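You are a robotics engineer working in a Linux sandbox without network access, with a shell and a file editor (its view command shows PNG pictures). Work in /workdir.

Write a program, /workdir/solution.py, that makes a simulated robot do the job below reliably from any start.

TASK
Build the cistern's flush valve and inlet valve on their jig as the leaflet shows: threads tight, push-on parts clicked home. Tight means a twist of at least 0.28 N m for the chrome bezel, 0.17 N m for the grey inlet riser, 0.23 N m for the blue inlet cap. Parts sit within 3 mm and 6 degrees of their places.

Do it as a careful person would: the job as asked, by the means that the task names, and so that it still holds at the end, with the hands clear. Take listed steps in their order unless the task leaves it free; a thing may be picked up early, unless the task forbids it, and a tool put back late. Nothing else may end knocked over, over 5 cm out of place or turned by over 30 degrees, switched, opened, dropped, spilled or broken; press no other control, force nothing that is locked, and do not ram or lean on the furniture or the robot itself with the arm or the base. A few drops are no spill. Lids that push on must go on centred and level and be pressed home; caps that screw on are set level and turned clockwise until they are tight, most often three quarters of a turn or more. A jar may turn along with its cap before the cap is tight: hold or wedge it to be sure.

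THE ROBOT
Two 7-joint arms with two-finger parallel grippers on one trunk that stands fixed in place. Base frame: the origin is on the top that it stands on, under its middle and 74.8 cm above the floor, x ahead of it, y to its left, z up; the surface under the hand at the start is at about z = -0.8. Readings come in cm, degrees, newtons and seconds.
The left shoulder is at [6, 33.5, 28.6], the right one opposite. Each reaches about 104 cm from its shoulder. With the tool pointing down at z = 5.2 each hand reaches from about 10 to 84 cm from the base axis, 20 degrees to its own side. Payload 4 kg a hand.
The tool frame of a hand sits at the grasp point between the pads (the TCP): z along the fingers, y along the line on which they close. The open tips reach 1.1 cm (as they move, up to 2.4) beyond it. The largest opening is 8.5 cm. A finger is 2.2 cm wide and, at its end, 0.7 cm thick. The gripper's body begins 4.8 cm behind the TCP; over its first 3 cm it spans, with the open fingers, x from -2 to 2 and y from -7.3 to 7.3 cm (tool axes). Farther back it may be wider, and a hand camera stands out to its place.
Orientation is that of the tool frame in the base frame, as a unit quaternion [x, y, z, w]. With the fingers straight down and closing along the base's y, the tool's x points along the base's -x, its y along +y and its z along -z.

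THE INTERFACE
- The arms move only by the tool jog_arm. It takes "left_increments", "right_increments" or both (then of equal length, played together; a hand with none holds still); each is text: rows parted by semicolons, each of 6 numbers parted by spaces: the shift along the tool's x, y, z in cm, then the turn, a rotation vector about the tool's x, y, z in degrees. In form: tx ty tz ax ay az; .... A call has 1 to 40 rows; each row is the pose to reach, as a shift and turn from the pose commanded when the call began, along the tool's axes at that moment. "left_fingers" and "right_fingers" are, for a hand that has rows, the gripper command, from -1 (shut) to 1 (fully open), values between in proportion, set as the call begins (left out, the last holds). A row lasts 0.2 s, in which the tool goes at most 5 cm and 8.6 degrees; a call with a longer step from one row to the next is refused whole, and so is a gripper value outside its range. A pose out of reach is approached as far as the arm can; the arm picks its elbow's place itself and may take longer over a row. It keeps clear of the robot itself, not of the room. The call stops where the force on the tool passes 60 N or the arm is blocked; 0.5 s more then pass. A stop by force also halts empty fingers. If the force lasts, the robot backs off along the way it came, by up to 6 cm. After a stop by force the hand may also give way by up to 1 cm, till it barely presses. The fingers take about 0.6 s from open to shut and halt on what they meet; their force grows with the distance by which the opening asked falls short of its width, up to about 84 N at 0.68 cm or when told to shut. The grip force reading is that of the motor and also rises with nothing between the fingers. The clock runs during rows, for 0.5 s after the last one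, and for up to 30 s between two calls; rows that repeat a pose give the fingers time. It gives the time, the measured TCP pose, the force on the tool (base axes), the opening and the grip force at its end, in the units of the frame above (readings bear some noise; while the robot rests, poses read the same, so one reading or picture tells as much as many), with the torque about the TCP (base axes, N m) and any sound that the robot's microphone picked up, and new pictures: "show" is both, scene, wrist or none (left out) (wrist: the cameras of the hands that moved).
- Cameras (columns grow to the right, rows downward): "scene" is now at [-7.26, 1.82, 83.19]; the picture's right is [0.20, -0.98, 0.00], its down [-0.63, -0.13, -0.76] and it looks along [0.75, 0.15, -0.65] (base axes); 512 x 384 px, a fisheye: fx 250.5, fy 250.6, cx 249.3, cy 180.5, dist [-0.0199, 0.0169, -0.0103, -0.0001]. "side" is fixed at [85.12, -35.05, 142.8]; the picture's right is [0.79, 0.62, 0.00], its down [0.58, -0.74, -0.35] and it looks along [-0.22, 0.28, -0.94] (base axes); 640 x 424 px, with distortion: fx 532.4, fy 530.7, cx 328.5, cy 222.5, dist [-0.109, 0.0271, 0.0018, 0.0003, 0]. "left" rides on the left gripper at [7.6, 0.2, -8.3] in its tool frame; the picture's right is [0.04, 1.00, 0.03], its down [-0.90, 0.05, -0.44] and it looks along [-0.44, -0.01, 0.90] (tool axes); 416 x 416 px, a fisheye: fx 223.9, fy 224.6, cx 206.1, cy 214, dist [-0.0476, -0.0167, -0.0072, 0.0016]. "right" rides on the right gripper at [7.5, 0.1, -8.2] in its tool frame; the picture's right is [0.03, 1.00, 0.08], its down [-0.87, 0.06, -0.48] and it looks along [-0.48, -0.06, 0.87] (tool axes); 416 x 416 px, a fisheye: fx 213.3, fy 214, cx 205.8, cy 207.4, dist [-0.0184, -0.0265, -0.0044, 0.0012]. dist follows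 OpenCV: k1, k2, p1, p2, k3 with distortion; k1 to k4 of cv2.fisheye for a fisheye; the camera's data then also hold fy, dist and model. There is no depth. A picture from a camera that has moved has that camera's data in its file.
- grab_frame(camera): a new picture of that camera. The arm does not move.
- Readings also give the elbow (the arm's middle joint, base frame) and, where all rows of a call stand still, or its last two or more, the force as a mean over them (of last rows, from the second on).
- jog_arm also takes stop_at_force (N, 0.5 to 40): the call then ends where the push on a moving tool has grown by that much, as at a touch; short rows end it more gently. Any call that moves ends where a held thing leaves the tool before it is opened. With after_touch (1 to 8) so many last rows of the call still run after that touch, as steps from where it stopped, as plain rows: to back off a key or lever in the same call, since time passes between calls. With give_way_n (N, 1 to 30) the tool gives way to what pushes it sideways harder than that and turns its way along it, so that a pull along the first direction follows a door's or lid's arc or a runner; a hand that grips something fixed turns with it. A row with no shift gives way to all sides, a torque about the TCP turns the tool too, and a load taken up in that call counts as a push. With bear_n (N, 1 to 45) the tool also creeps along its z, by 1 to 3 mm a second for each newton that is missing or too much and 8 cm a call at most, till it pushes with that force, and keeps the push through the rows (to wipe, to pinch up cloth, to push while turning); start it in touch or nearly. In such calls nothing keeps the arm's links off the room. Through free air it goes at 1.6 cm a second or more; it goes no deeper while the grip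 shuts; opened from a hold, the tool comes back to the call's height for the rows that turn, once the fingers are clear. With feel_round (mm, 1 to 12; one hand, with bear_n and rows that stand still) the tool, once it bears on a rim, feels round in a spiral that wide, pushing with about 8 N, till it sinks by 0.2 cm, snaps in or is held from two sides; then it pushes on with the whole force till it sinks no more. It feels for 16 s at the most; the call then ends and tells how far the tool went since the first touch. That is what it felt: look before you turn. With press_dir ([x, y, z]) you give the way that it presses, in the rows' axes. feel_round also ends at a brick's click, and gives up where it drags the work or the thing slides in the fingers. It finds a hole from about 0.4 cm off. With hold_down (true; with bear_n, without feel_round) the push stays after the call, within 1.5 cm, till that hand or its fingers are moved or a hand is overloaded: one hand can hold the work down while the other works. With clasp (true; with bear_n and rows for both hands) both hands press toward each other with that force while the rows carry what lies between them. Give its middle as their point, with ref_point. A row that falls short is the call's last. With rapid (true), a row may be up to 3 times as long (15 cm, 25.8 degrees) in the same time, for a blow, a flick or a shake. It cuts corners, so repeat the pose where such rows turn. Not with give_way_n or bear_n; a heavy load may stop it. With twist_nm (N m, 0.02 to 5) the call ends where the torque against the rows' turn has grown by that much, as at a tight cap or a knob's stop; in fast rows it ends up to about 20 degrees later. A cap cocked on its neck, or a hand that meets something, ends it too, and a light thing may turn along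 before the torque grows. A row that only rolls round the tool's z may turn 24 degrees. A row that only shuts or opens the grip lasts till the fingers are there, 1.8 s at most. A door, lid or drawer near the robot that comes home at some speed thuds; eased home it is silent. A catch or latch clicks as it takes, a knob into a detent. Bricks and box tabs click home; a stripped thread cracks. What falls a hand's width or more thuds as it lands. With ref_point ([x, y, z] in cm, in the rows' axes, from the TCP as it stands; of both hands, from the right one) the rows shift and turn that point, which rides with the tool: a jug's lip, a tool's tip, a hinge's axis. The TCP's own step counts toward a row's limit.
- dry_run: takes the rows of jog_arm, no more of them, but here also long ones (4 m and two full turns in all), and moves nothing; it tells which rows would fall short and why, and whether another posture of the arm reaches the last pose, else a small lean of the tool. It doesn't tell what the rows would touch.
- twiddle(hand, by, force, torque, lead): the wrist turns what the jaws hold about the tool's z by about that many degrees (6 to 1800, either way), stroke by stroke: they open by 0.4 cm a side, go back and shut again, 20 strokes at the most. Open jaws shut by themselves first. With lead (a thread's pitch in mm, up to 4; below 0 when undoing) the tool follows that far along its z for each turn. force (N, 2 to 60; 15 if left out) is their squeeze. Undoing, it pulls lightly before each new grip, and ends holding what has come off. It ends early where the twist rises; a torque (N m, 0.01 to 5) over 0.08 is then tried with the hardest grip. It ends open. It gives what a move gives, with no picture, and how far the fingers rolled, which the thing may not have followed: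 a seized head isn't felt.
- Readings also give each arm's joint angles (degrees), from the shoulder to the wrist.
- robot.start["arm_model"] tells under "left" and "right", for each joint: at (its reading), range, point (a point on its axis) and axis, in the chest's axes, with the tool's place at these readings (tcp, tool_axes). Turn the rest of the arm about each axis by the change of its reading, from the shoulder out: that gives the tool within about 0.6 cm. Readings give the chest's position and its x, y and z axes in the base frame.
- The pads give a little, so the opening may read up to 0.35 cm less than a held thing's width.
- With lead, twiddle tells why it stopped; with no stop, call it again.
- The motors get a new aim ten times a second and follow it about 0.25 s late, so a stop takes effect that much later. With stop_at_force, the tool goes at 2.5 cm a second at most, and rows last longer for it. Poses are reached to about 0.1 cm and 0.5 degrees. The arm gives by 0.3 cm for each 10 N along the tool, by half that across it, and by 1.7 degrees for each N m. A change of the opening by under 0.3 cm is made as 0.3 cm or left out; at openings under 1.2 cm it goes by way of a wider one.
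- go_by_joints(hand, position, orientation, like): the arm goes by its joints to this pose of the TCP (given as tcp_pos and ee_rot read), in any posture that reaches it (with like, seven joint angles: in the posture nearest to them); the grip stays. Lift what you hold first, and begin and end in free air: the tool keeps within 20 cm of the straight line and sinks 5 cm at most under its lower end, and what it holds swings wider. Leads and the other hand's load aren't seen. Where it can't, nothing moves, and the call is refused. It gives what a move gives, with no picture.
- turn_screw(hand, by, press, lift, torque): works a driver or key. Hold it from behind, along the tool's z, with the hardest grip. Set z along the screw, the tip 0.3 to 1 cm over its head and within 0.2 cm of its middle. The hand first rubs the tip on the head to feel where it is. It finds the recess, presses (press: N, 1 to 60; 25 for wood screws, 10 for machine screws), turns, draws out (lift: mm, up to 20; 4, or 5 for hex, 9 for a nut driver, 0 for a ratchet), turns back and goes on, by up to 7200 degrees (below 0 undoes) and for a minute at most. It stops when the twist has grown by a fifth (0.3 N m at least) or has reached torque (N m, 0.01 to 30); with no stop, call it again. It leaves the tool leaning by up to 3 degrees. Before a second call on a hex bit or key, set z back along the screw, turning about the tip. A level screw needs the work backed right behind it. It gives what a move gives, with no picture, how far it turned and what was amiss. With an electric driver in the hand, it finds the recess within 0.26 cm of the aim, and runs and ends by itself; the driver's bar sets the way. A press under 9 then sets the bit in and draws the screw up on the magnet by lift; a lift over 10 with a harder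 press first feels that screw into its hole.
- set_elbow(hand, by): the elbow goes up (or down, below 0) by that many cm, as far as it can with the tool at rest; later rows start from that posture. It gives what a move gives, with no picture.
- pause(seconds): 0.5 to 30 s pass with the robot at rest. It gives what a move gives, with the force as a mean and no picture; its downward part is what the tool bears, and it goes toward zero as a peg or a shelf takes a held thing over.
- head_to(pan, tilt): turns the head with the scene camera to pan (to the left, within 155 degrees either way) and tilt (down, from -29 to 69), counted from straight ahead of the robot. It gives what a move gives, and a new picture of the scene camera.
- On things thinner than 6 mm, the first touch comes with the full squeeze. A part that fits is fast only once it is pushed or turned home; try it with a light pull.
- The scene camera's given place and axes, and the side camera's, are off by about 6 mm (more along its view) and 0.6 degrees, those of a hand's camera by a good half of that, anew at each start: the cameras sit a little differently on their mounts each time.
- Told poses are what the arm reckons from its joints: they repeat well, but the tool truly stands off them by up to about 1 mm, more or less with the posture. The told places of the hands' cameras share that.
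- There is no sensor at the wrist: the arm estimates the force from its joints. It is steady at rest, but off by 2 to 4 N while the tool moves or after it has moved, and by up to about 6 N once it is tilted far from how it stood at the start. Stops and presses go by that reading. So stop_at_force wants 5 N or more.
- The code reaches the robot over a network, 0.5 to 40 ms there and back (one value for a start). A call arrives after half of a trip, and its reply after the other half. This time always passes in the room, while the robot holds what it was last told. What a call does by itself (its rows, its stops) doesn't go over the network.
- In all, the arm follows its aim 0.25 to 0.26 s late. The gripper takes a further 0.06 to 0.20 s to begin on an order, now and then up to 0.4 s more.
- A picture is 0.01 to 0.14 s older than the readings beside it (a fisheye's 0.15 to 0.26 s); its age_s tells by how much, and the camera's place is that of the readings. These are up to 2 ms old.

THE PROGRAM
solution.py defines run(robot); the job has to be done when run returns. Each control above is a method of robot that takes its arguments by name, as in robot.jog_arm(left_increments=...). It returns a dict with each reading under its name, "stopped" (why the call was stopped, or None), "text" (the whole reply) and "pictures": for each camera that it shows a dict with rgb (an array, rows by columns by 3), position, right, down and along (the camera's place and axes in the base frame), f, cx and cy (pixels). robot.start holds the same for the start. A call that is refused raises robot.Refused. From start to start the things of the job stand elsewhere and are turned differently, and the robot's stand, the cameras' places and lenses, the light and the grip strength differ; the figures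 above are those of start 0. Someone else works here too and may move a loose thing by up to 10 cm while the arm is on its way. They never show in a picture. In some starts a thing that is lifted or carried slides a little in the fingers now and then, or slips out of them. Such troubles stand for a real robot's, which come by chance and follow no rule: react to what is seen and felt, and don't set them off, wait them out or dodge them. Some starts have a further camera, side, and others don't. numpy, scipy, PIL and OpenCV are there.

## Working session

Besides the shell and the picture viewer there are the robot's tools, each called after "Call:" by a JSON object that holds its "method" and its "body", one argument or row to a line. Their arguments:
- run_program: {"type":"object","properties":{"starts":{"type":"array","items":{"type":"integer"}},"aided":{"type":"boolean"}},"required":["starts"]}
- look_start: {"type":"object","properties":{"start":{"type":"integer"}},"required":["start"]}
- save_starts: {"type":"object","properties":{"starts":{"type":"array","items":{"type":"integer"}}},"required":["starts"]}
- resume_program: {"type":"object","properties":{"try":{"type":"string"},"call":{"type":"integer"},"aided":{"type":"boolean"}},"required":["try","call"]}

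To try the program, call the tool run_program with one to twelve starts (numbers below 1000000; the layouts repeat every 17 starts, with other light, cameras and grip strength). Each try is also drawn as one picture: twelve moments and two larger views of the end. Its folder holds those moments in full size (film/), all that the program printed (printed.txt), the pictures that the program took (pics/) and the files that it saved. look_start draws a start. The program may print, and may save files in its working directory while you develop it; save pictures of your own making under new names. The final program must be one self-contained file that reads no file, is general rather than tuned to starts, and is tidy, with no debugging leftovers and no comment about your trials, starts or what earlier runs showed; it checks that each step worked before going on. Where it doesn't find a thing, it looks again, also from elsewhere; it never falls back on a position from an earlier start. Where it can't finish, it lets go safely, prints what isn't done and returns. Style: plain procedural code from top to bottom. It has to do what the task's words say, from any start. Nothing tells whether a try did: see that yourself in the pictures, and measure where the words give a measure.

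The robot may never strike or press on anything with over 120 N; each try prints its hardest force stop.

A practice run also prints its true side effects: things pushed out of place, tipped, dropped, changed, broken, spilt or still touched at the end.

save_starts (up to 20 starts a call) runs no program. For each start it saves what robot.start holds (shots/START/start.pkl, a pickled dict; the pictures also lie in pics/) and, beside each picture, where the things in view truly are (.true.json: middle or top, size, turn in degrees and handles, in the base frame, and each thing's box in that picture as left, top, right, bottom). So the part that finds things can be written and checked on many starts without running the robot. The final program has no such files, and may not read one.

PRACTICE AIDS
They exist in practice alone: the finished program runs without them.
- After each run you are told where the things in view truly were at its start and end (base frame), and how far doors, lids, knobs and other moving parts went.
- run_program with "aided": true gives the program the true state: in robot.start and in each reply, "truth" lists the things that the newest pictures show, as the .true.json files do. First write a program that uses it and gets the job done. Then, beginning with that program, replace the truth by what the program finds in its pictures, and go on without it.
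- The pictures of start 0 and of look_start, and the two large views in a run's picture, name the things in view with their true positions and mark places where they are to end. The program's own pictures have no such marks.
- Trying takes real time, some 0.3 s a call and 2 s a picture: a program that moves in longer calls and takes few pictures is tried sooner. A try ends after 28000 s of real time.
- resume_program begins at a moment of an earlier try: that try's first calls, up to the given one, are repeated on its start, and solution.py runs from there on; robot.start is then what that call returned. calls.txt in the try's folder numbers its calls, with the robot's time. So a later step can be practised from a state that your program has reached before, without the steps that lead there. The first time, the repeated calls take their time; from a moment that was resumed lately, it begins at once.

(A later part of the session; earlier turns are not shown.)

Call:
{"method": "run_program", "body": {
  "starts": [1053,1069,1073,1074,1075,1076,1077,1078,1079,1080,1081,1082]
}}

```text
start 1053: the program ran to its end; ended at 1807 s after 1170 calls; force stops 0; side effects: none; picture: runs/070_start1053/film.png
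truly, at the start (base frame, cm): black base gasket middle [10.0, -4.0, -0.2]; red flush seal middle [17.0, -13.5, -0.2]; white overflow tube middle [12.2, 17.5, 4.4], turned -32.0 degrees; blue float middle [24.3, -18.0, 1.1], turned -13.0 degrees; green centre button middle [10.8, 6.1, 1.8], turned 0.0 degrees; black float cup middle [-1.1, 17.4, 1.3], turned 90.0 degrees; yellow inlet filter middle [34.9, -25.7, 1.0], turned 53.0 degrees; orange diaphragm middle [39.2, -26.9, -0.2], turned -28.0 degrees; grey valve seat middle [51.8, -5.9, 1.5], turned 55.0 degrees; white valve tower middle [20.5, 1.9, 2.2], turned 49.0 degrees; chrome bezel middle [33.2, 5.6, 0.4], turned -72.0 degrees; teal ring button middle [42.3, -1.7, 0.1], turned -56.0 degrees; grey inlet riser middle [60.7, -16.2, 7.6], turned -38.0 degrees; blue inlet cap middle [31.5, -33.8, 1.0], turned 31.0 degrees; leaflet middle [64.7, 6.3, 11.9], turned -38.0 degrees
truly, at the end (base frame, cm): black base gasket middle [33.3, -8.3, 3.0]; red flush seal middle [33.3, -8.2, 4.7]; white overflow tube middle [33.4, -8.2, 8.5], turned -46.0 degrees; blue float middle [33.4, -8.3, 7.1], turned 19.0 degrees; green centre button middle [33.3, -8.3, 15.8], turned -57.0 degrees; black float cup middle [40.5, -13.9, 9.4], turned -10.0 degrees; yellow inlet filter middle [40.5, -13.9, 13.8], turned 29.0 degrees; orange diaphragm middle [40.6, -13.9, 15.2], turned 2.0 degrees; grey valve seat middle [33.3, -8.3, 2.7], turned 30.0 degrees; white valve tower middle [33.3, -8.4, 9.9], turned 154.0 degrees; chrome bezel middle [33.3, -8.4, 15.3], turned 135.0 degrees; teal ring button middle [33.3, -8.4, 16.5], turned -91.0 degrees; grey inlet riser middle [40.5, -13.9, 7.6], turned -131.0 degrees; blue inlet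 cap middle [17.5, -0.4, 1.0], turned 15.0 degrees
The gasket is in place.
The seat is in place.
The seal is in place.
The tube is in place.
The float is in place.
The tower is in place.
The bezel is tight: it has borne 1.18 N m.
The bezel is in place.
The ring is in place.
The button is in place.
The riser is tight: it has borne 0.58 N m.
The riser is in place.
The cup is in place.
The filter is in place.
The diaphragm is in place.
At the cap: the cap slipped out of the fingers.
At the cap: the cap lies otherwise than it seemed.
At the cap: the cap lies otherwise than it seemed.
At the cap: the cap lies otherwise than it seemed.
At the cap: the cap lies otherwise than it seemed.
At the cap: the cap lies otherwise than it seemed.
At the cap: the cap lies otherwise than it seemed.
At the cap: the cap lies otherwise than it seemed.
Stopped: no way was found to deal with the cap. Not done: cap.

start 1069: the program ran to its end; ended at 1619 s after 836 calls; force stops 0; side effects: none; picture: runs/070_start1069/film.png
truly, at the start (base frame, cm): black base gasket middle [68.0, 9.5, -0.1]; red flush seal middle [29.8, 6.9, -0.1]; white overflow tube middle [61.4, -2.0, 4.6], turned -5.0 degrees; blue float middle [32.7, -16.0, 1.3], turned -7.0 degrees; green centre button middle [65.5, 8.9, 2.7], turned 129.0 degrees; black float cup middle [50.1, 4.4, 1.5], turned -84.0 degrees; yellow inlet filter middle [36.4, -1.5, 1.9], turned 162.0 degrees; orange diaphragm middle [64.1, -7.6, -0.1], turned 95.0 degrees; grey valve seat middle [35.3, 12.5, 1.7], turned -119.0 degrees; white valve tower middle [85.4, 6.2, 2.4], turned 75.0 degrees; chrome bezel middle [51.3, -13.0, 0.6], turned -88.0 degrees; teal ring button middle [16.1, 3.7, 0.2], turned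 -108.0 degrees; grey inlet riser middle [20.7, -14.6, 8.0], turned 178.0 degrees; blue inlet cap middle [14.4, -24.2, 1.1], turned -25.0 degrees; leaflet middle [43.4, -31.3, 12.1], turned 180.0 degrees
truly, at the end (base frame, cm): black base gasket middle [47.4, -5.0, 3.3]; red flush seal middle [47.4, -5.0, 4.9]; white overflow tube middle [47.5, -4.8, 8.9], turned -4.0 degrees; blue float middle [47.5, -4.8, 7.5], turned 2.0 degrees; green centre button middle [23.1, -4.2, 2.0], turned 88.0 degrees; black float cup middle [50.1, 4.4, 1.5], turned -84.0 degrees; yellow inlet filter middle [48.0, 17.1, 1.1], turned -139.0 degrees; orange diaphragm middle [64.1, -7.6, -0.1], turned 95.0 degrees; grey valve seat middle [47.4, -4.9, 3.0], turned -119.0 degrees; white valve tower middle [96.5, 36.3, 2.3], turned 99.0 degrees; chrome bezel middle [51.3, -13.0, 0.6], turned -88.0 degrees; teal ring button middle [16.1, 3.7, 0.2], turned -108.0 degrees; grey inlet riser middle [20.7, -14.6, 8.0], turned 178.0 degrees; blue inlet cap middle [14.4, -24.2, 1.1], turned -25.0 degrees
The gasket is in place.
The seat is in place.
The seal is in place.
The tube is in place.
The float is in place.
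At the tower: the tower slipped out of the fingers.
At the tower: the tower is not to be seen.
At the tower: the tower is not to be seen.
At the tower: the tower is not to be seen.
At the tower: the tower is not to be seen.
At the tower: the tower is not to be seen.
At the tower: the tower is not to be seen.
At the tower: the tower is not to be seen.
Stopped: no way was found to deal with the tower. Not done: tower, bezel, ring, button, riser, cup, filter, diaphragm, cap.

start 1073: the program ran to its end; ended at 1795 s after 1217 calls; force stops 0; side effects: none; picture: runs/070_start1073/film.png
truly, at the start (base frame, cm): black base gasket middle [56.8, 12.3, -0.2]; red flush seal middle [72.2, 18.2, -0.2]; white overflow tube middle [40.6, -8.1, 4.6], turned -113.0 degrees; blue float middle [76.2, -16.0, 1.2], turned 132.0 degrees; green centre button middle [45.6, 0.4, 2.7], turned -165.0 degrees; black float cup middle [57.4, -11.6, 1.4], turned -170.0 degrees; yellow inlet filter middle [35.8, 3.3, 1.0], turned -97.0 degrees; orange diaphragm middle [30.3, -3.1, -0.1], turned 90.0 degrees; grey valve seat middle [45.8, 13.9, 1.6], turned 9.0 degrees; white valve tower middle [73.0, 27.0, 2.3], turned 148.0 degrees; chrome bezel middle [85.0, -3.1, 0.5], turned -59.0 degrees; teal ring button middle [34.4, 22.4, 0.2], turned -13.0 degrees; grey inlet riser middle [27.4, -13.5, 7.9], turned -176.0 degrees; blue inlet cap middle [18.1, 20.4, 1.0], turned -69.0 degrees; leaflet middle [42.8, -30.9, 12.7], turned -176.0 degrees
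truly, at the end (base frame, cm): black base gasket middle [53.2, -1.4, 3.2]; red flush seal middle [53.2, -1.3, 4.9]; white overflow tube middle [53.2, -1.3, 8.9], turned -76.0 degrees; blue float middle [53.2, -1.3, 7.5], turned -76.0 degrees; green centre button middle [53.2, -1.3, 16.4], turned -148.0 degrees; black float cup middle [43.7, -1.9, 9.7], turned -94.0 degrees; yellow inlet filter middle [43.7, -1.9, 14.4], turned -76.0 degrees; orange diaphragm middle [43.7, -1.9, 15.8], turned 120.0 degrees; grey valve seat middle [53.1, -1.3, 2.9], turned -27.0 degrees; white valve tower middle [53.1, -1.3, 10.3], turned -4.0 degrees; chrome bezel middle [53.1, -1.3, 15.9], turned -173.0 degrees; teal ring button middle [53.1, -1.3, 17.2], turned -59.0 degrees; grey inlet riser middle [43.7, -1.9, 8.0], turned -172.0 degrees; blue inlet cap middle [43.7, -1.9, 15.1], turned 12.0 degrees
The gasket is in place.
The seat is in place.
The seal is in place.
The tube is in place.
The float is in place.
At the tower: the tower slipped out of the fingers.
The tower is in place.
The bezel is tight: it has borne 1.27 N m.
The bezel is in place.
The ring is in place.
The button is in place.
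The riser is tight: it has borne 0.85 N m.
The riser is in place.
The cup is in place.
The filter is in place.
The diaphragm is in place.
The cap is tight: it has borne 0.53 N m.
The cap is in place.

start 1074: the program ran to its end; ended at 1608 s after 1138 calls; force stops 0; side effects: none; picture: runs/070_start1074/film.png
truly, at the start (base frame, cm): black base gasket middle [17.8, -11.6, 0.1]; red flush seal middle [45.9, -4.0, 0.1]; white overflow tube middle [25.3, -14.3, 4.8], turned -117.0 degrees; blue float middle [58.7, 18.3, 1.5], turned 134.0 degrees; green centre button middle [30.0, -9.7, 2.9], turned 168.0 degrees; black float cup middle [23.6, 31.7, 1.7], turned -77.0 degrees; yellow inlet filter middle [53.5, -32.0, 1.3], turned -53.0 degrees; orange diaphragm middle [23.0, -16.4, 0.1], turned 75.0 degrees; grey valve seat middle [20.0, -1.5, 1.9], turned -162.0 degrees; white valve tower middle [42.9, 37.1, 2.6], turned -46.0 degrees; chrome bezel middle [25.2, 4.9, 0.8], turned -18.0 degrees; teal ring button middle [13.2, 8.8, 0.4], turned 30.0 degrees; grey inlet riser middle [44.3, -29.3, 8.2], turned -90.0 degrees; blue inlet cap middle [47.1, -45.8, 1.3], turned 73.0 degrees; leaflet middle [59.7, -7.6, 12.2], turned -95.0 degrees
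truly, at the end (base frame, cm): black base gasket middle [33.7, -2.7, 3.4]; red flush seal middle [33.7, -2.8, 5.1]; white overflow tube middle [33.7, -2.7, 9.1], turned -44.0 degrees; blue float middle [33.7, -2.7, 7.7], turned 28.0 degrees; green centre button middle [33.8, -2.8, 16.7], turned 104.0 degrees; black float cup middle [33.8, -12.2, 10.0], turned 154.0 degrees; yellow inlet filter middle [33.8, -12.2, 14.6], turned -92.0 degrees; orange diaphragm middle [33.7, -12.1, 16.1], turned 113.0 degrees; grey valve seat middle [33.7, -2.8, 3.2], turned -127.0 degrees; white valve tower middle [33.7, -2.8, 10.5], turned -49.0 degrees; chrome bezel middle [33.7, -2.8, 16.2], turned -178.0 degrees; teal ring button middle [33.7, -2.8, 17.4], turned -14.0 degrees; grey inlet riser middle [33.8, -12.2, 8.2], turned 89.0 degrees; blue inlet cap middle [33.8, -12.2, 15.3], turned 30.0 degrees
The gasket is in place.
The seat is in place.
The seal is in place.
The tube is in place.
The float is in place.
The tower is in place.
The bezel is tight: it has borne 1.30 N m.
The bezel is in place.
The ring is in place.
The button is in place.
The riser is tight: it has borne 0.84 N m.
The riser is in place.
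The cup is in place.
The filter is in place.
The diaphragm is in place.
The cap is tight: it has borne 0.54 N m.
The cap is in place.

start 1075: the program ran to its end; ended at 1662 s after 1179 calls; force stops 0; side effects: none; picture: runs/070_start1075/film.png
truly, at the start (base frame, cm): black base gasket middle [41.1, -25.6, 0.1]; red flush seal middle [55.8, -18.9, 0.1]; white overflow tube middle [47.7, -24.5, 4.8], turned 7.0 degrees; blue float middle [66.6, 3.0, 1.5], turned -180.0 degrees; green centre button middle [58.4, -8.3, 2.2], turned -15.0 degrees; black float cup middle [23.8, -1.4, 1.7], turned -108.0 degrees; yellow inlet filter middle [30.4, -7.2, 1.3], turned -89.0 degrees; orange diaphragm middle [20.0, -28.6, 0.1], turned 151.0 degrees; grey valve seat middle [69.1, -11.4, 1.9], turned 135.0 degrees; white valve tower middle [48.0, -1.0, 2.6], turned 73.0 degrees; chrome bezel middle [88.3, -21.1, 0.8], turned 37.0 degrees; teal ring button middle [33.8, 3.2, 0.4], turned -177.0 degrees; grey inlet riser middle [19.0, -16.7, 8.2], turned 167.0 degrees; blue inlet cap middle [16.1, -5.4, 1.3], turned 72.0 degrees; leaflet middle [45.0, -41.4, 12.6], turned 168.0 degrees
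truly, at the end (base frame, cm): black base gasket middle [47.2, -12.3, 3.5]; red flush seal middle [47.2, -12.4, 5.2]; white overflow tube middle [47.3, -12.3, 9.1], turned 27.0 degrees; blue float middle [47.3, -12.3, 7.7], turned -179.0 degrees; green centre button middle [47.2, -12.3, 16.7], turned -48.0 degrees; black float cup middle [38.0, -10.3, 10.0], turned -135.0 degrees; yellow inlet filter middle [37.9, -10.2, 14.6], turned -155.0 degrees; orange diaphragm middle [38.0, -10.2, 16.1], turned 114.0 degrees; grey valve seat middle [47.2, -12.3, 3.2], turned -170.0 degrees; white valve tower middle [47.2, -12.3, 10.5], turned 80.0 degrees; chrome bezel middle [47.2, -12.3, 16.2], turned -41.0 degrees; teal ring button middle [47.2, -12.3, 17.5], turned 166.0 degrees; grey inlet riser middle [38.0, -10.2, 8.2], turned 75.0 degrees; blue inlet cap middle [38.0, -10.2, 15.4], turned -169.0 degrees
The gasket is in place.
The seat is in place.
The seal is in place.
The tube is in place.
The float is in place.
The tower is in place.
The bezel is tight: it has borne 0.74 N m.
The bezel is in place.
The ring is in place.
The button is in place.
The riser is tight: it has borne 0.57 N m.
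The riser is in place.
At the cup: the cup is not where it was.
The cup is in place.
The filter is in place.
The diaphragm is in place.
The cap is tight: it has borne 0.85 N m.
The cap is in place.

start 1076: the program ran to its end; ended at 1588 s after 1151 calls; force stops 0; side effects: none; picture: runs/070_start1076/film.png
truly, at the start (base frame, cm): black base gasket middle [66.5, 0.9, -0.1]; red flush seal middle [54.0, -24.7, -0.1]; white overflow tube middle [71.5, -18.0, 4.6], turned -35.0 degrees; blue float middle [84.0, -4.0, 1.2], turned -142.0 degrees; green centre button middle [34.0, -19.8, 1.9], turned 64.0 degrees; black float cup middle [18.6, -0.5, 1.4], turned 173.0 degrees; yellow inlet filter middle [19.8, 5.4, 1.1], turned 122.0 degrees; orange diaphragm middle [4.5, -9.6, -0.1], turned 178.0 degrees; grey valve seat middle [81.6, -14.4, 1.6], turned -111.0 degrees; white valve tower middle [55.1, 4.8, 2.3], turned 108.0 degrees; chrome bezel middle [62.1, -16.5, 0.6], turned -64.0 degrees; teal ring button middle [44.6, 2.2, 0.2], turned 173.0 degrees; grey inlet riser middle [21.5, -19.1, 7.9], turned 169.0 degrees; blue inlet cap middle [34.2, -0.6, 1.1], turned 37.0 degrees; leaflet middle [43.1, -39.6, 13.8], turned 174.0 degrees
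truly, at the end (base frame, cm): black base gasket middle [49.3, -13.6, 3.2]; red flush seal middle [49.4, -13.8, 4.9]; white overflow tube middle [49.4, -13.7, 8.8], turned -29.0 degrees; blue float middle [49.5, -13.6, 7.4], turned -57.0 degrees; green centre button middle [49.4, -13.7, 16.2], turned 142.0 degrees; black float cup middle [40.4, -12.0, 9.7], turned 143.0 degrees; yellow inlet filter middle [40.4, -12.0, 14.2], turned -94.0 degrees; orange diaphragm middle [40.3, -12.0, 15.7], turned -68.0 degrees; grey valve seat middle [49.4, -13.7, 2.9], turned -11.0 degrees; white valve tower middle [49.4, -13.7, 10.2], turned 149.0 degrees; chrome bezel middle [49.4, -13.7, 15.7], turned 162.0 degrees; teal ring button middle [49.4, -13.7, 17.0], turned 163.0 degrees; grey inlet riser middle [40.3, -11.9, 7.9], turned 140.0 degrees; blue inlet cap middle [40.3, -11.9, 14.9], turned 169.0 degrees
The gasket is in place.
The seat is in place.
The seal is in place.
The tube is in place.
The float is in place.
The tower is in place.
The bezel is tight: it has borne 1.11 N m.
The bezel is in place.
The ring is in place.
The button is in place.
The riser is tight: it has borne 0.70 N m.
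The riser is in place.
The cup is in place.
The filter is in place.
The diaphragm is in place.
The cap is tight: it has borne 1.05 N m.
The cap is in place.

start 1077: the program ran to its end; ended at 1784 s after 1228 calls; force stops 0; side effects: none; picture: runs/070_start1077/film.png
truly, at the start (base frame, cm): black base gasket middle [30.5, -24.6, 0.1]; red flush seal middle [48.7, -15.7, 0.1]; white overflow tube middle [39.6, 29.1, 4.9], turned 25.0 degrees; blue float middle [31.8, 36.6, 1.5], turned 28.0 degrees; green centre button middle [34.2, 20.8, 0.7], turned -80.0 degrees; black float cup middle [34.5, 3.6, 1.7], turned 63.0 degrees; yellow inlet filter middle [57.6, -39.3, 1.3], turned 114.0 degrees; orange diaphragm middle [16.3, 13.9, 0.1], turned 20.0 degrees; grey valve seat middle [25.3, -15.8, 1.9], turned -73.0 degrees; white valve tower middle [12.3, -7.7, 2.6], turned 125.0 degrees; chrome bezel middle [61.2, -29.2, 0.8], turned -149.0 degrees; teal ring button middle [20.7, 23.8, 0.4], turned 45.0 degrees; grey inlet riser middle [52.6, -28.8, 8.3], turned -75.0 degrees; blue inlet cap middle [44.4, -33.6, 1.3], turned -70.0 degrees; leaflet middle [62.6, -1.8, 12.5], turned -67.0 degrees
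truly, at the end (base frame, cm): black base gasket middle [35.6, -5.9, 3.5]; red flush seal middle [35.7, -5.8, 5.2]; white overflow tube middle [35.7, -6.0, 9.2], turned 7.0 degrees; blue float middle [35.7, -6.1, 7.8], turned -42.0 degrees; green centre button middle [35.6, -6.0, 16.8], turned 173.0 degrees; black float cup middle [38.1, -15.0, 10.1], turned -30.0 degrees; yellow inlet filter middle [38.1, -15.1, 14.7], turned -102.0 degrees; orange diaphragm middle [38.0, -15.0, 16.2], turned -102.0 degrees; grey valve seat middle [35.6, -5.9, 3.2], turned -124.0 degrees; white valve tower middle [35.6, -5.9, 10.6], turned -100.0 degrees; chrome bezel middle [35.6, -5.9, 16.3], turned -143.0 degrees; teal ring button middle [35.6, -5.9, 17.6], turned 9.0 degrees; grey inlet riser middle [38.1, -15.1, 8.3], turned 144.0 degrees; blue inlet cap middle [38.1, -15.1, 15.5], turned -137.0 degrees
The gasket is in place.
At the seat: the fingers do not hold the seat.
The seat is in place.
The seal is in place.
The tube is in place.
The float is in place.
The tower is in place.
The bezel is tight: it has borne 1.06 N m.
The bezel is in place.
The ring is in place.
The button is in place.
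The riser is tight: it has borne 0.66 N m.
The riser is in place.
The cup is in place.
The filter is in place.
At the diaphragm: the diaphragm slipped out of the fingers.
At the diaphragm: the diaphragm slipped out of the fingers.
The diaphragm is in place.
The cap is tight: it has borne 0.69 N m.
The cap is in place.

start 1078: the program ran to its end; ended at 1700 s after 1222 calls; force stops 0; side effects: none; picture: runs/070_start1078/film.png
truly, at the start (base frame, cm): black base gasket middle [37.8, -21.1, 0.1]; red flush seal middle [58.4, 14.9, 0.1]; white overflow tube middle [23.6, -7.3, 4.7], turned -5.0 degrees; blue float middle [28.3, 28.3, 1.4], turned -5.0 degrees; green centre button middle [61.5, -0.2, 2.1], turned 109.0 degrees; black float cup middle [59.5, -10.0, 1.6], turned 84.0 degrees; yellow inlet filter middle [78.7, 25.9, 1.3], turned 1.0 degrees; orange diaphragm middle [82.4, -3.7, 0.1], turned 27.0 degrees; grey valve seat middle [42.6, 5.8, 1.8], turned 150.0 degrees; white valve tower middle [26.9, 6.5, 2.5], turned 168.0 degrees; chrome bezel middle [9.3, -11.0, 0.8], turned 171.0 degrees; teal ring button middle [72.5, -2.1, 0.4], turned -124.0 degrees; grey inlet riser middle [76.5, 19.9, 7.9], turned 5.0 degrees; blue inlet cap middle [88.2, 34.1, 1.3], turned -154.0 degrees; leaflet middle [53.7, 35.6, 12.5], turned 5.0 degrees
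truly, at the end (base frame, cm): black base gasket middle [51.1, 7.3, 3.3]; red flush seal middle [51.1, 7.3, 5.0]; white overflow tube middle [51.0, 7.3, 8.8], turned 28.0 degrees; blue float middle [51.0, 7.3, 7.4], turned 59.0 degrees; green centre button middle [51.1, 7.2, 16.1], turned 176.0 degrees; black float cup middle [60.1, 8.1, 9.6], turned 94.0 degrees; yellow inlet filter middle [60.0, 8.1, 14.1], turned 139.0 degrees; orange diaphragm middle [60.0, 8.0, 15.5], turned -129.0 degrees; grey valve seat middle [51.0, 7.3, 3.1], turned -169.0 degrees; white valve tower middle [51.0, 7.2, 10.1], turned 148.0 degrees; chrome bezel middle [51.0, 7.2, 15.6], turned 96.0 degrees; teal ring button middle [51.0, 7.2, 16.8], turned -47.0 degrees; grey inlet riser middle [60.0, 8.1, 7.9], turned 19.0 degrees; blue inlet cap middle [60.0, 8.1, 14.8], turned 132.0 degrees
The gasket is in place.
The seat is in place.
The seal is in place.
The tube is in place.
The float is in place.
The tower is in place.
The bezel is tight: it has borne 0.70 N m.
The bezel is in place.
The ring is in place.
The button is in place.
The riser is tight: it has borne 0.44 N m.
The riser is in place.
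The cup is in place.
The filter is in place.
The diaphragm is in place.
The cap is tight: it has borne 0.58 N m.
The cap is in place.

start 1079: the program ran to its end; ended at 1827 s after 1277 calls; force stops 0; side effects: none; picture: runs/070_start1079/film.png
truly, at the start (base frame, cm): black base gasket middle [55.9, -11.6, -0.1]; red flush seal middle [43.3, -14.5, -0.1]; white overflow tube middle [14.5, -10.5, 4.5], turned 115.0 degrees; blue float middle [27.8, 16.9, 1.2], turned -158.0 degrees; green centre button middle [59.0, 9.8, 1.9], turned -89.0 degrees; black float cup middle [65.3, 14.0, 1.4], turned -139.0 degrees; yellow inlet filter middle [78.2, -3.3, 1.1], turned -149.0 degrees; orange diaphragm middle [81.2, -7.9, -0.1], turned -127.0 degrees; grey valve seat middle [62.9, -8.6, 1.6], turned -167.0 degrees; white valve tower middle [21.4, -14.1, 2.3], turned 163.0 degrees; chrome bezel middle [11.8, -3.0, 0.5], turned 50.0 degrees; teal ring button middle [73.0, -4.8, 0.2], turned -135.0 degrees; grey inlet riser middle [80.2, 11.4, 7.7], turned -1.0 degrees; blue inlet cap middle [70.4, 6.1, 1.1], turned 7.0 degrees; leaflet middle [57.5, 29.7, 13.7], turned 0.0 degrees
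truly, at the end (base frame, cm): black base gasket middle [53.6, 1.0, 3.1]; red flush seal middle [53.7, 1.1, 4.8]; white overflow tube middle [53.7, 1.2, 8.6], turned 116.0 degrees; blue float middle [53.7, 1.1, 7.2], turned 136.0 degrees; green centre button middle [53.7, 1.2, 15.9], turned -145.0 degrees; black float cup middle [62.8, 1.1, 9.4], turned -39.0 degrees; yellow inlet filter middle [62.7, 1.1, 13.9], turned 174.0 degrees; orange diaphragm middle [62.8, 1.0, 15.3], turned 141.0 degrees; grey valve seat middle [53.7, 1.1, 2.9], turned 157.0 degrees; white valve tower middle [53.7, 1.1, 9.9], turned 110.0 degrees; chrome bezel middle [53.7, 1.1, 15.4], turned -6.0 degrees; teal ring button middle [53.7, 1.1, 16.6], turned 115.0 degrees; grey inlet riser middle [62.7, 1.0, 7.7], turned -110.0 degrees; blue inlet cap middle [62.7, 1.0, 14.6], turned -171.0 degrees
The gasket is in place.
The seat is in place.
The seal is in place.
The tube is in place.
The float is in place.
The tower is in place.
The bezel is tight: it has borne 0.72 N m.
The bezel is in place.
The ring is in place.
The button is in place.
The riser is tight: it has borne 0.45 N m.
The riser is in place.
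The cup is in place.
The filter is in place.
The diaphragm is in place.
The cap is tight: it has borne 0.61 N m.
The cap is in place.

start 1080: the program ran to its end; ended at 1494 s after 1093 calls; force stops 0; side effects: none; picture: runs/070_start1080/film.png
truly, at the start (base frame, cm): black base gasket middle [42.8, -1.5, -0.1]; red flush seal middle [41.7, 5.8, -0.1]; white overflow tube middle [37.3, -12.0, 5.2], turned -125.0 degrees; blue float middle [53.3, 28.8, 1.2], turned -18.0 degrees; green centre button middle [50.1, -7.8, 1.9], turned -56.0 degrees; black float cup middle [18.7, -5.2, 1.4], turned 19.0 degrees; yellow inlet filter middle [26.8, -30.3, 1.1], turned -153.0 degrees; orange diaphragm middle [21.2, -22.3, -0.1], turned -15.0 degrees; grey valve seat middle [23.4, 5.0, 1.6], turned 13.0 degrees; white valve tower middle [22.2, 30.7, 2.3], turned -128.0 degrees; chrome bezel middle [39.4, 16.2, 0.5], turned 146.0 degrees; teal ring button middle [32.2, -22.4, 0.2], turned -166.0 degrees; grey inlet riser middle [42.9, -27.8, 7.7], turned -94.0 degrees; blue inlet cap middle [25.9, -11.0, 1.1], turned -148.0 degrees; leaflet middle [63.5, -10.8, 12.2], turned -92.0 degrees
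truly, at the end (base frame, cm): black base gasket middle [34.4, -0.6, 3.1]; red flush seal middle [34.4, -0.7, 4.7]; white overflow tube middle [34.4, -0.6, 8.6], turned -143.0 degrees; blue float middle [34.4, -0.6, 7.2], turned -83.0 degrees; green centre button middle [34.4, -0.6, 15.8], turned -53.0 degrees; black float cup middle [33.8, -9.7, 9.4], turned 29.0 degrees; yellow inlet filter middle [33.7, -9.7, 13.8], turned -158.0 degrees; orange diaphragm middle [33.7, -9.7, 15.3], turned -5.0 degrees; grey valve seat middle [34.4, -0.6, 2.8], turned 4.0 degrees; white valve tower middle [34.4, -0.7, 9.9], turned 89.0 degrees; chrome bezel middle [34.4, -0.7, 15.4], turned -39.0 degrees; teal ring button middle [34.4, -0.7, 16.6], turned -152.0 degrees; grey inlet riser middle [33.7, -9.7, 7.7], turned -120.0 degrees; blue inlet cap middle [33.7, -9.7, 14.6], turned -124.0 degrees
The gasket is in place.
The seat is in place.
The seal is in place.
The tube is in place.
The float is in place.
The tower is in place.
The bezel is tight: it has borne 0.79 N m.
The bezel is in place.
The ring is in place.
The button is in place.
The riser is tight: it has borne 0.57 N m.
The riser is in place.
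The cup is in place.
The filter is in place.
The diaphragm is in place.
The cap is tight: it has borne 0.73 N m.
The cap is in place.

start 1081: the program ran to its end; ended at 1257 s after 676 calls; force stops 0; side effects: none; picture: runs/070_start1081/film.png
truly, at the start (base frame, cm): black base gasket middle [50.8, 13.3, 0.1]; red flush seal middle [74.4, -24.2, 0.1]; white overflow tube middle [73.2, -2.1, 4.6], turned -117.0 degrees; blue float middle [95.6, -5.5, 1.4], turned -162.0 degrees; green centre button middle [76.2, 20.8, 2.0], turned 68.0 degrees; black float cup middle [49.0, -15.0, 1.6], turned -62.0 degrees; yellow inlet filter middle [24.7, -19.3, 1.3], turned -84.0 degrees; orange diaphragm middle [45.4, 5.4, 0.1], turned -67.0 degrees; grey valve seat middle [32.7, 8.4, 1.8], turned 22.0 degrees; white valve tower middle [82.1, -4.6, 2.4], turned -52.0 degrees; chrome bezel middle [16.7, -26.0, 0.7], turned -96.0 degrees; teal ring button middle [61.0, -8.0, 0.4], turned 43.0 degrees; grey inlet riser middle [24.1, -13.8, 7.7], turned 180.0 degrees; blue inlet cap middle [36.6, -10.9, 1.3], turned 44.0 degrees; leaflet middle [46.2, -30.9, 13.6], turned -180.0 degrees
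truly, at the end (base frame, cm): black base gasket middle [50.6, -3.5, 3.2]; red flush seal middle [50.6, -3.4, 4.8]; white overflow tube middle [50.6, -3.4, 8.6], turned -124.0 degrees; blue float middle [50.7, -3.4, 7.3], turned -6.0 degrees; green centre button middle [76.2, 20.8, 2.0], turned 68.0 degrees; black float cup middle [49.0, -15.0, 1.6], turned -62.0 degrees; yellow inlet filter middle [24.7, -19.3, 1.3], turned -84.0 degrees; orange diaphragm middle [45.4, 5.4, 0.1], turned -67.0 degrees; grey valve seat middle [50.6, -3.5, 3.0], turned -17.0 degrees; white valve tower middle [22.4, -26.3, 2.4], turned -167.0 degrees; chrome bezel middle [15.7, -25.8, 0.7], turned -97.0 degrees; teal ring button middle [61.0, -8.0, 0.4], turned 43.0 degrees; grey inlet riser middle [24.1, -13.8, 7.7], turned 180.0 degrees; blue inlet cap middle [36.6, -10.9, 1.3], turned 44.0 degrees
The gasket is in place.
At the seat: the fingers do not hold the seat.
The seat is in place.
The seal is in place.
The tube is in place.
The float is in place.
At the tower: the fingers do not hold the tower.
At the tower: the tower slipped out of the fingers.
At the tower: the tower slipped out of the fingers.
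At the tower: no hand can get at the tower.
At the tower: no hand can get at the tower.
At the tower: no hand can get at the tower.
At the tower: no hand can get at the tower.
At the tower: no hand can get at the tower.
Stopped: no way was found to deal with the tower. Not done: tower, bezel, ring, button, riser, cup, filter, diaphragm, cap.

start 1082: the program ran to its end; ended at 1907 s after 1857 calls; force stops 0; side effects: none; picture: runs/070_start1082/film.png
truly, at the start (base frame, cm): black base gasket middle [23.3, -0.5, 0.3]; red flush seal middle [22.0, 10.8, 0.3]; white overflow tube middle [26.2, 13.7, 5.1], turned 81.0 degrees; blue float middle [45.2, -3.6, 1.7], turned -7.0 degrees; green centre button middle [42.6, -16.7, 2.4], turned 177.0 degrees; black float cup middle [21.9, -9.5, 1.9], turned 153.0 degrees; yellow inlet filter middle [36.7, -9.0, 2.3], turned 103.0 degrees; orange diaphragm middle [36.5, -49.0, 0.3], turned 114.0 degrees; grey valve seat middle [14.8, -19.9, 2.1], turned -72.0 degrees; white valve tower middle [22.8, 28.3, 2.8], turned 42.0 degrees; chrome bezel middle [37.4, 25.5, 1.0], turned -140.0 degrees; teal ring button middle [24.3, -24.7, 0.6], turned -50.0 degrees; grey inlet riser middle [40.8, -33.0, 8.5], turned -96.0 degrees; blue inlet cap middle [29.2, -28.6, 1.5], turned 132.0 degrees; leaflet middle [60.0, -11.5, 12.3], turned -89.0 degrees
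truly, at the end (base frame, cm): black base gasket middle [34.0, -5.6, 3.9]; red flush seal middle [22.0, 10.8, 0.3]; white overflow tube middle [26.2, 13.7, 5.1], turned 81.0 degrees; blue float middle [45.2, -3.6, 1.7], turned -7.0 degrees; green centre button middle [42.6, -16.7, 2.4], turned 177.0 degrees; black float cup middle [21.9, -9.5, 1.9], turned 153.0 degrees; yellow inlet filter middle [36.0, 11.1, 1.5], turned -177.0 degrees; orange diaphragm middle [36.5, -49.0, 0.3], turned 114.0 degrees; grey valve seat middle [16.1, 0.9, 2.1], turned -45.0 degrees; white valve tower middle [22.8, 28.3, 2.8], turned 42.0 degrees; chrome bezel middle [37.4, 25.5, 1.0], turned -140.0 degrees; teal ring button middle [24.3, -24.7, 0.6], turned -50.0 degrees; grey inlet riser middle [40.8, -33.0, 8.5], turned -96.0 degrees; blue inlet cap middle [29.2, -28.6, 1.5], turned 132.0 degrees
The gasket is in place.
At the seat: it does not go in.
At the seat: it does not go in.
At the seat: it does not go in.
At the seat: it does not go in.
At the seat: it does not go in.
At the seat: it does not go in.
At the seat: it does not go in.
At the seat: it does not go in.
Stopped: no way was found to deal with the seat. Not done: seat, seal, tube, float, tower, bezel, ring, button, riser, cup, filter, diaphragm, cap.
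```

```bash
cd /workdir; ls; ls dev; wc -l dev/p*.py; ls runs | tail -15
```

```text
__pycache__
dev
pics
runs
shots
solution.py
start0
bak44
bak55
bak60
bak67
base0.py
base1.py
cal005.pkl
cal007.pkl
cal_t.py
clean.py
col.pkl
ctx.sh
cw_067_start1053.pkl
cw_067_start1067.pkl
cw_067_start1069.pkl
dbg.py
di.py
e1.py
e10.py
e11.py
e12.py
e13.py
e2.py
e3.py
e4.py
e5.py
e6.py
e7.py
e8.py
e9.py
ed.py
hv.py
jig007.pkl
lp.py
mk.sh
mkres.py
names.py
off.py
p0_head.py
p0b_shapes.py
p1_arm.py
p2_motion.py
p3_see.py
p4_room.py
p5_parts.py
p6_plan.py
p7_handle.py
p8_mount.py
p9_run.py
pr.py
r1.py
r10.py
r11.py
r12.py
r13.py
r2.py
r3.py
r4.py
r5.py
r6.py
r7.py
r8.py
r9.py
sheet.py
show.py
sm.py
st.py
sv.py
t_ah.py
t_b.py
t_c1.py
t_cal.py
t_cal2.py
t_cal3.py
t_col.py
t_d.py
t_d2.py
t_dia.py
t_e1.py
t_e2.py
t_f.py
t_g.py
t_g2.py
t_h.py
t_h2.py
t_la.py
t_m.py
t_map.py
t_mc.py
t_open.py
t_p1.py
t_plan.py
t_r2.py
t_rel.py
t_route.py
t_s2.py
t_s3.py
t_search.py
t_show.py
t_so.py
t_sv.py
t_tube.py
t_tube2.py
t_w1.py
t_why.py
tt.py
tw.py
vt.py
w0.pkl
w1.pkl
w10.pkl
w13.pkl
w14.pkl
w15.pkl
w16.pkl
w2.pkl
w4.pkl
w5.pkl
w7.pkl
w8.pkl
wp0.pkl
wp030_start0.pkl
wp030_start1.pkl
wp030_start14.pkl
wp030_start4.pkl
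wp030_start5.pkl
wp030_start7.pkl
wp032_start170.pkl
wp032_start172.pkl
wp032_start173.pkl
wp032_start176.pkl
wp032_start178.pkl
wp032_start179.pkl
wp032_start180.pkl
wp032_start181.pkl
wp032_start182.pkl
wp032_start183.pkl
wp032_start185.pkl
wp032_start186.pkl
wp033_start187.pkl
wp033_start188.pkl
wp033_start189.pkl
wp033_start191.pkl
wp033_start192.pkl
wp033_start193.pkl
wp033_start194.pkl
wp033_start197.pkl
wp033_start199.pkl
wp033_start200.pkl
wp1.pkl
wp10.pkl
wp13.pkl
wp14.pkl
wp15.pkl
wp16.pkl
wp2.pkl
wp4.pkl
wp5.pkl
wp7.pkl
wp8.pkl
zs.py
zt.py
zv.py
    81 dev/p0_head.py
    48 dev/p0b_shapes.py
    66 dev/p1_arm.py
   299 dev/p2_motion.py
   244 dev/p3_see.py
   244 dev/p4_room.py
   268 dev/p5_parts.py
   261 dev/p6_plan.py
   191 dev/p7_handle.py
   353 dev/p8_mount.py
   178 dev/p9_run.py
    12 dev/pr.py
  2245 total
067_start1071
067_start1072
069_start1057
070_start1053
070_start1069
070_start1073
070_start1074
070_start1075
070_start1076
070_start1077
070_start1078
070_start1079
070_start1080
070_start1081
070_start1082
```

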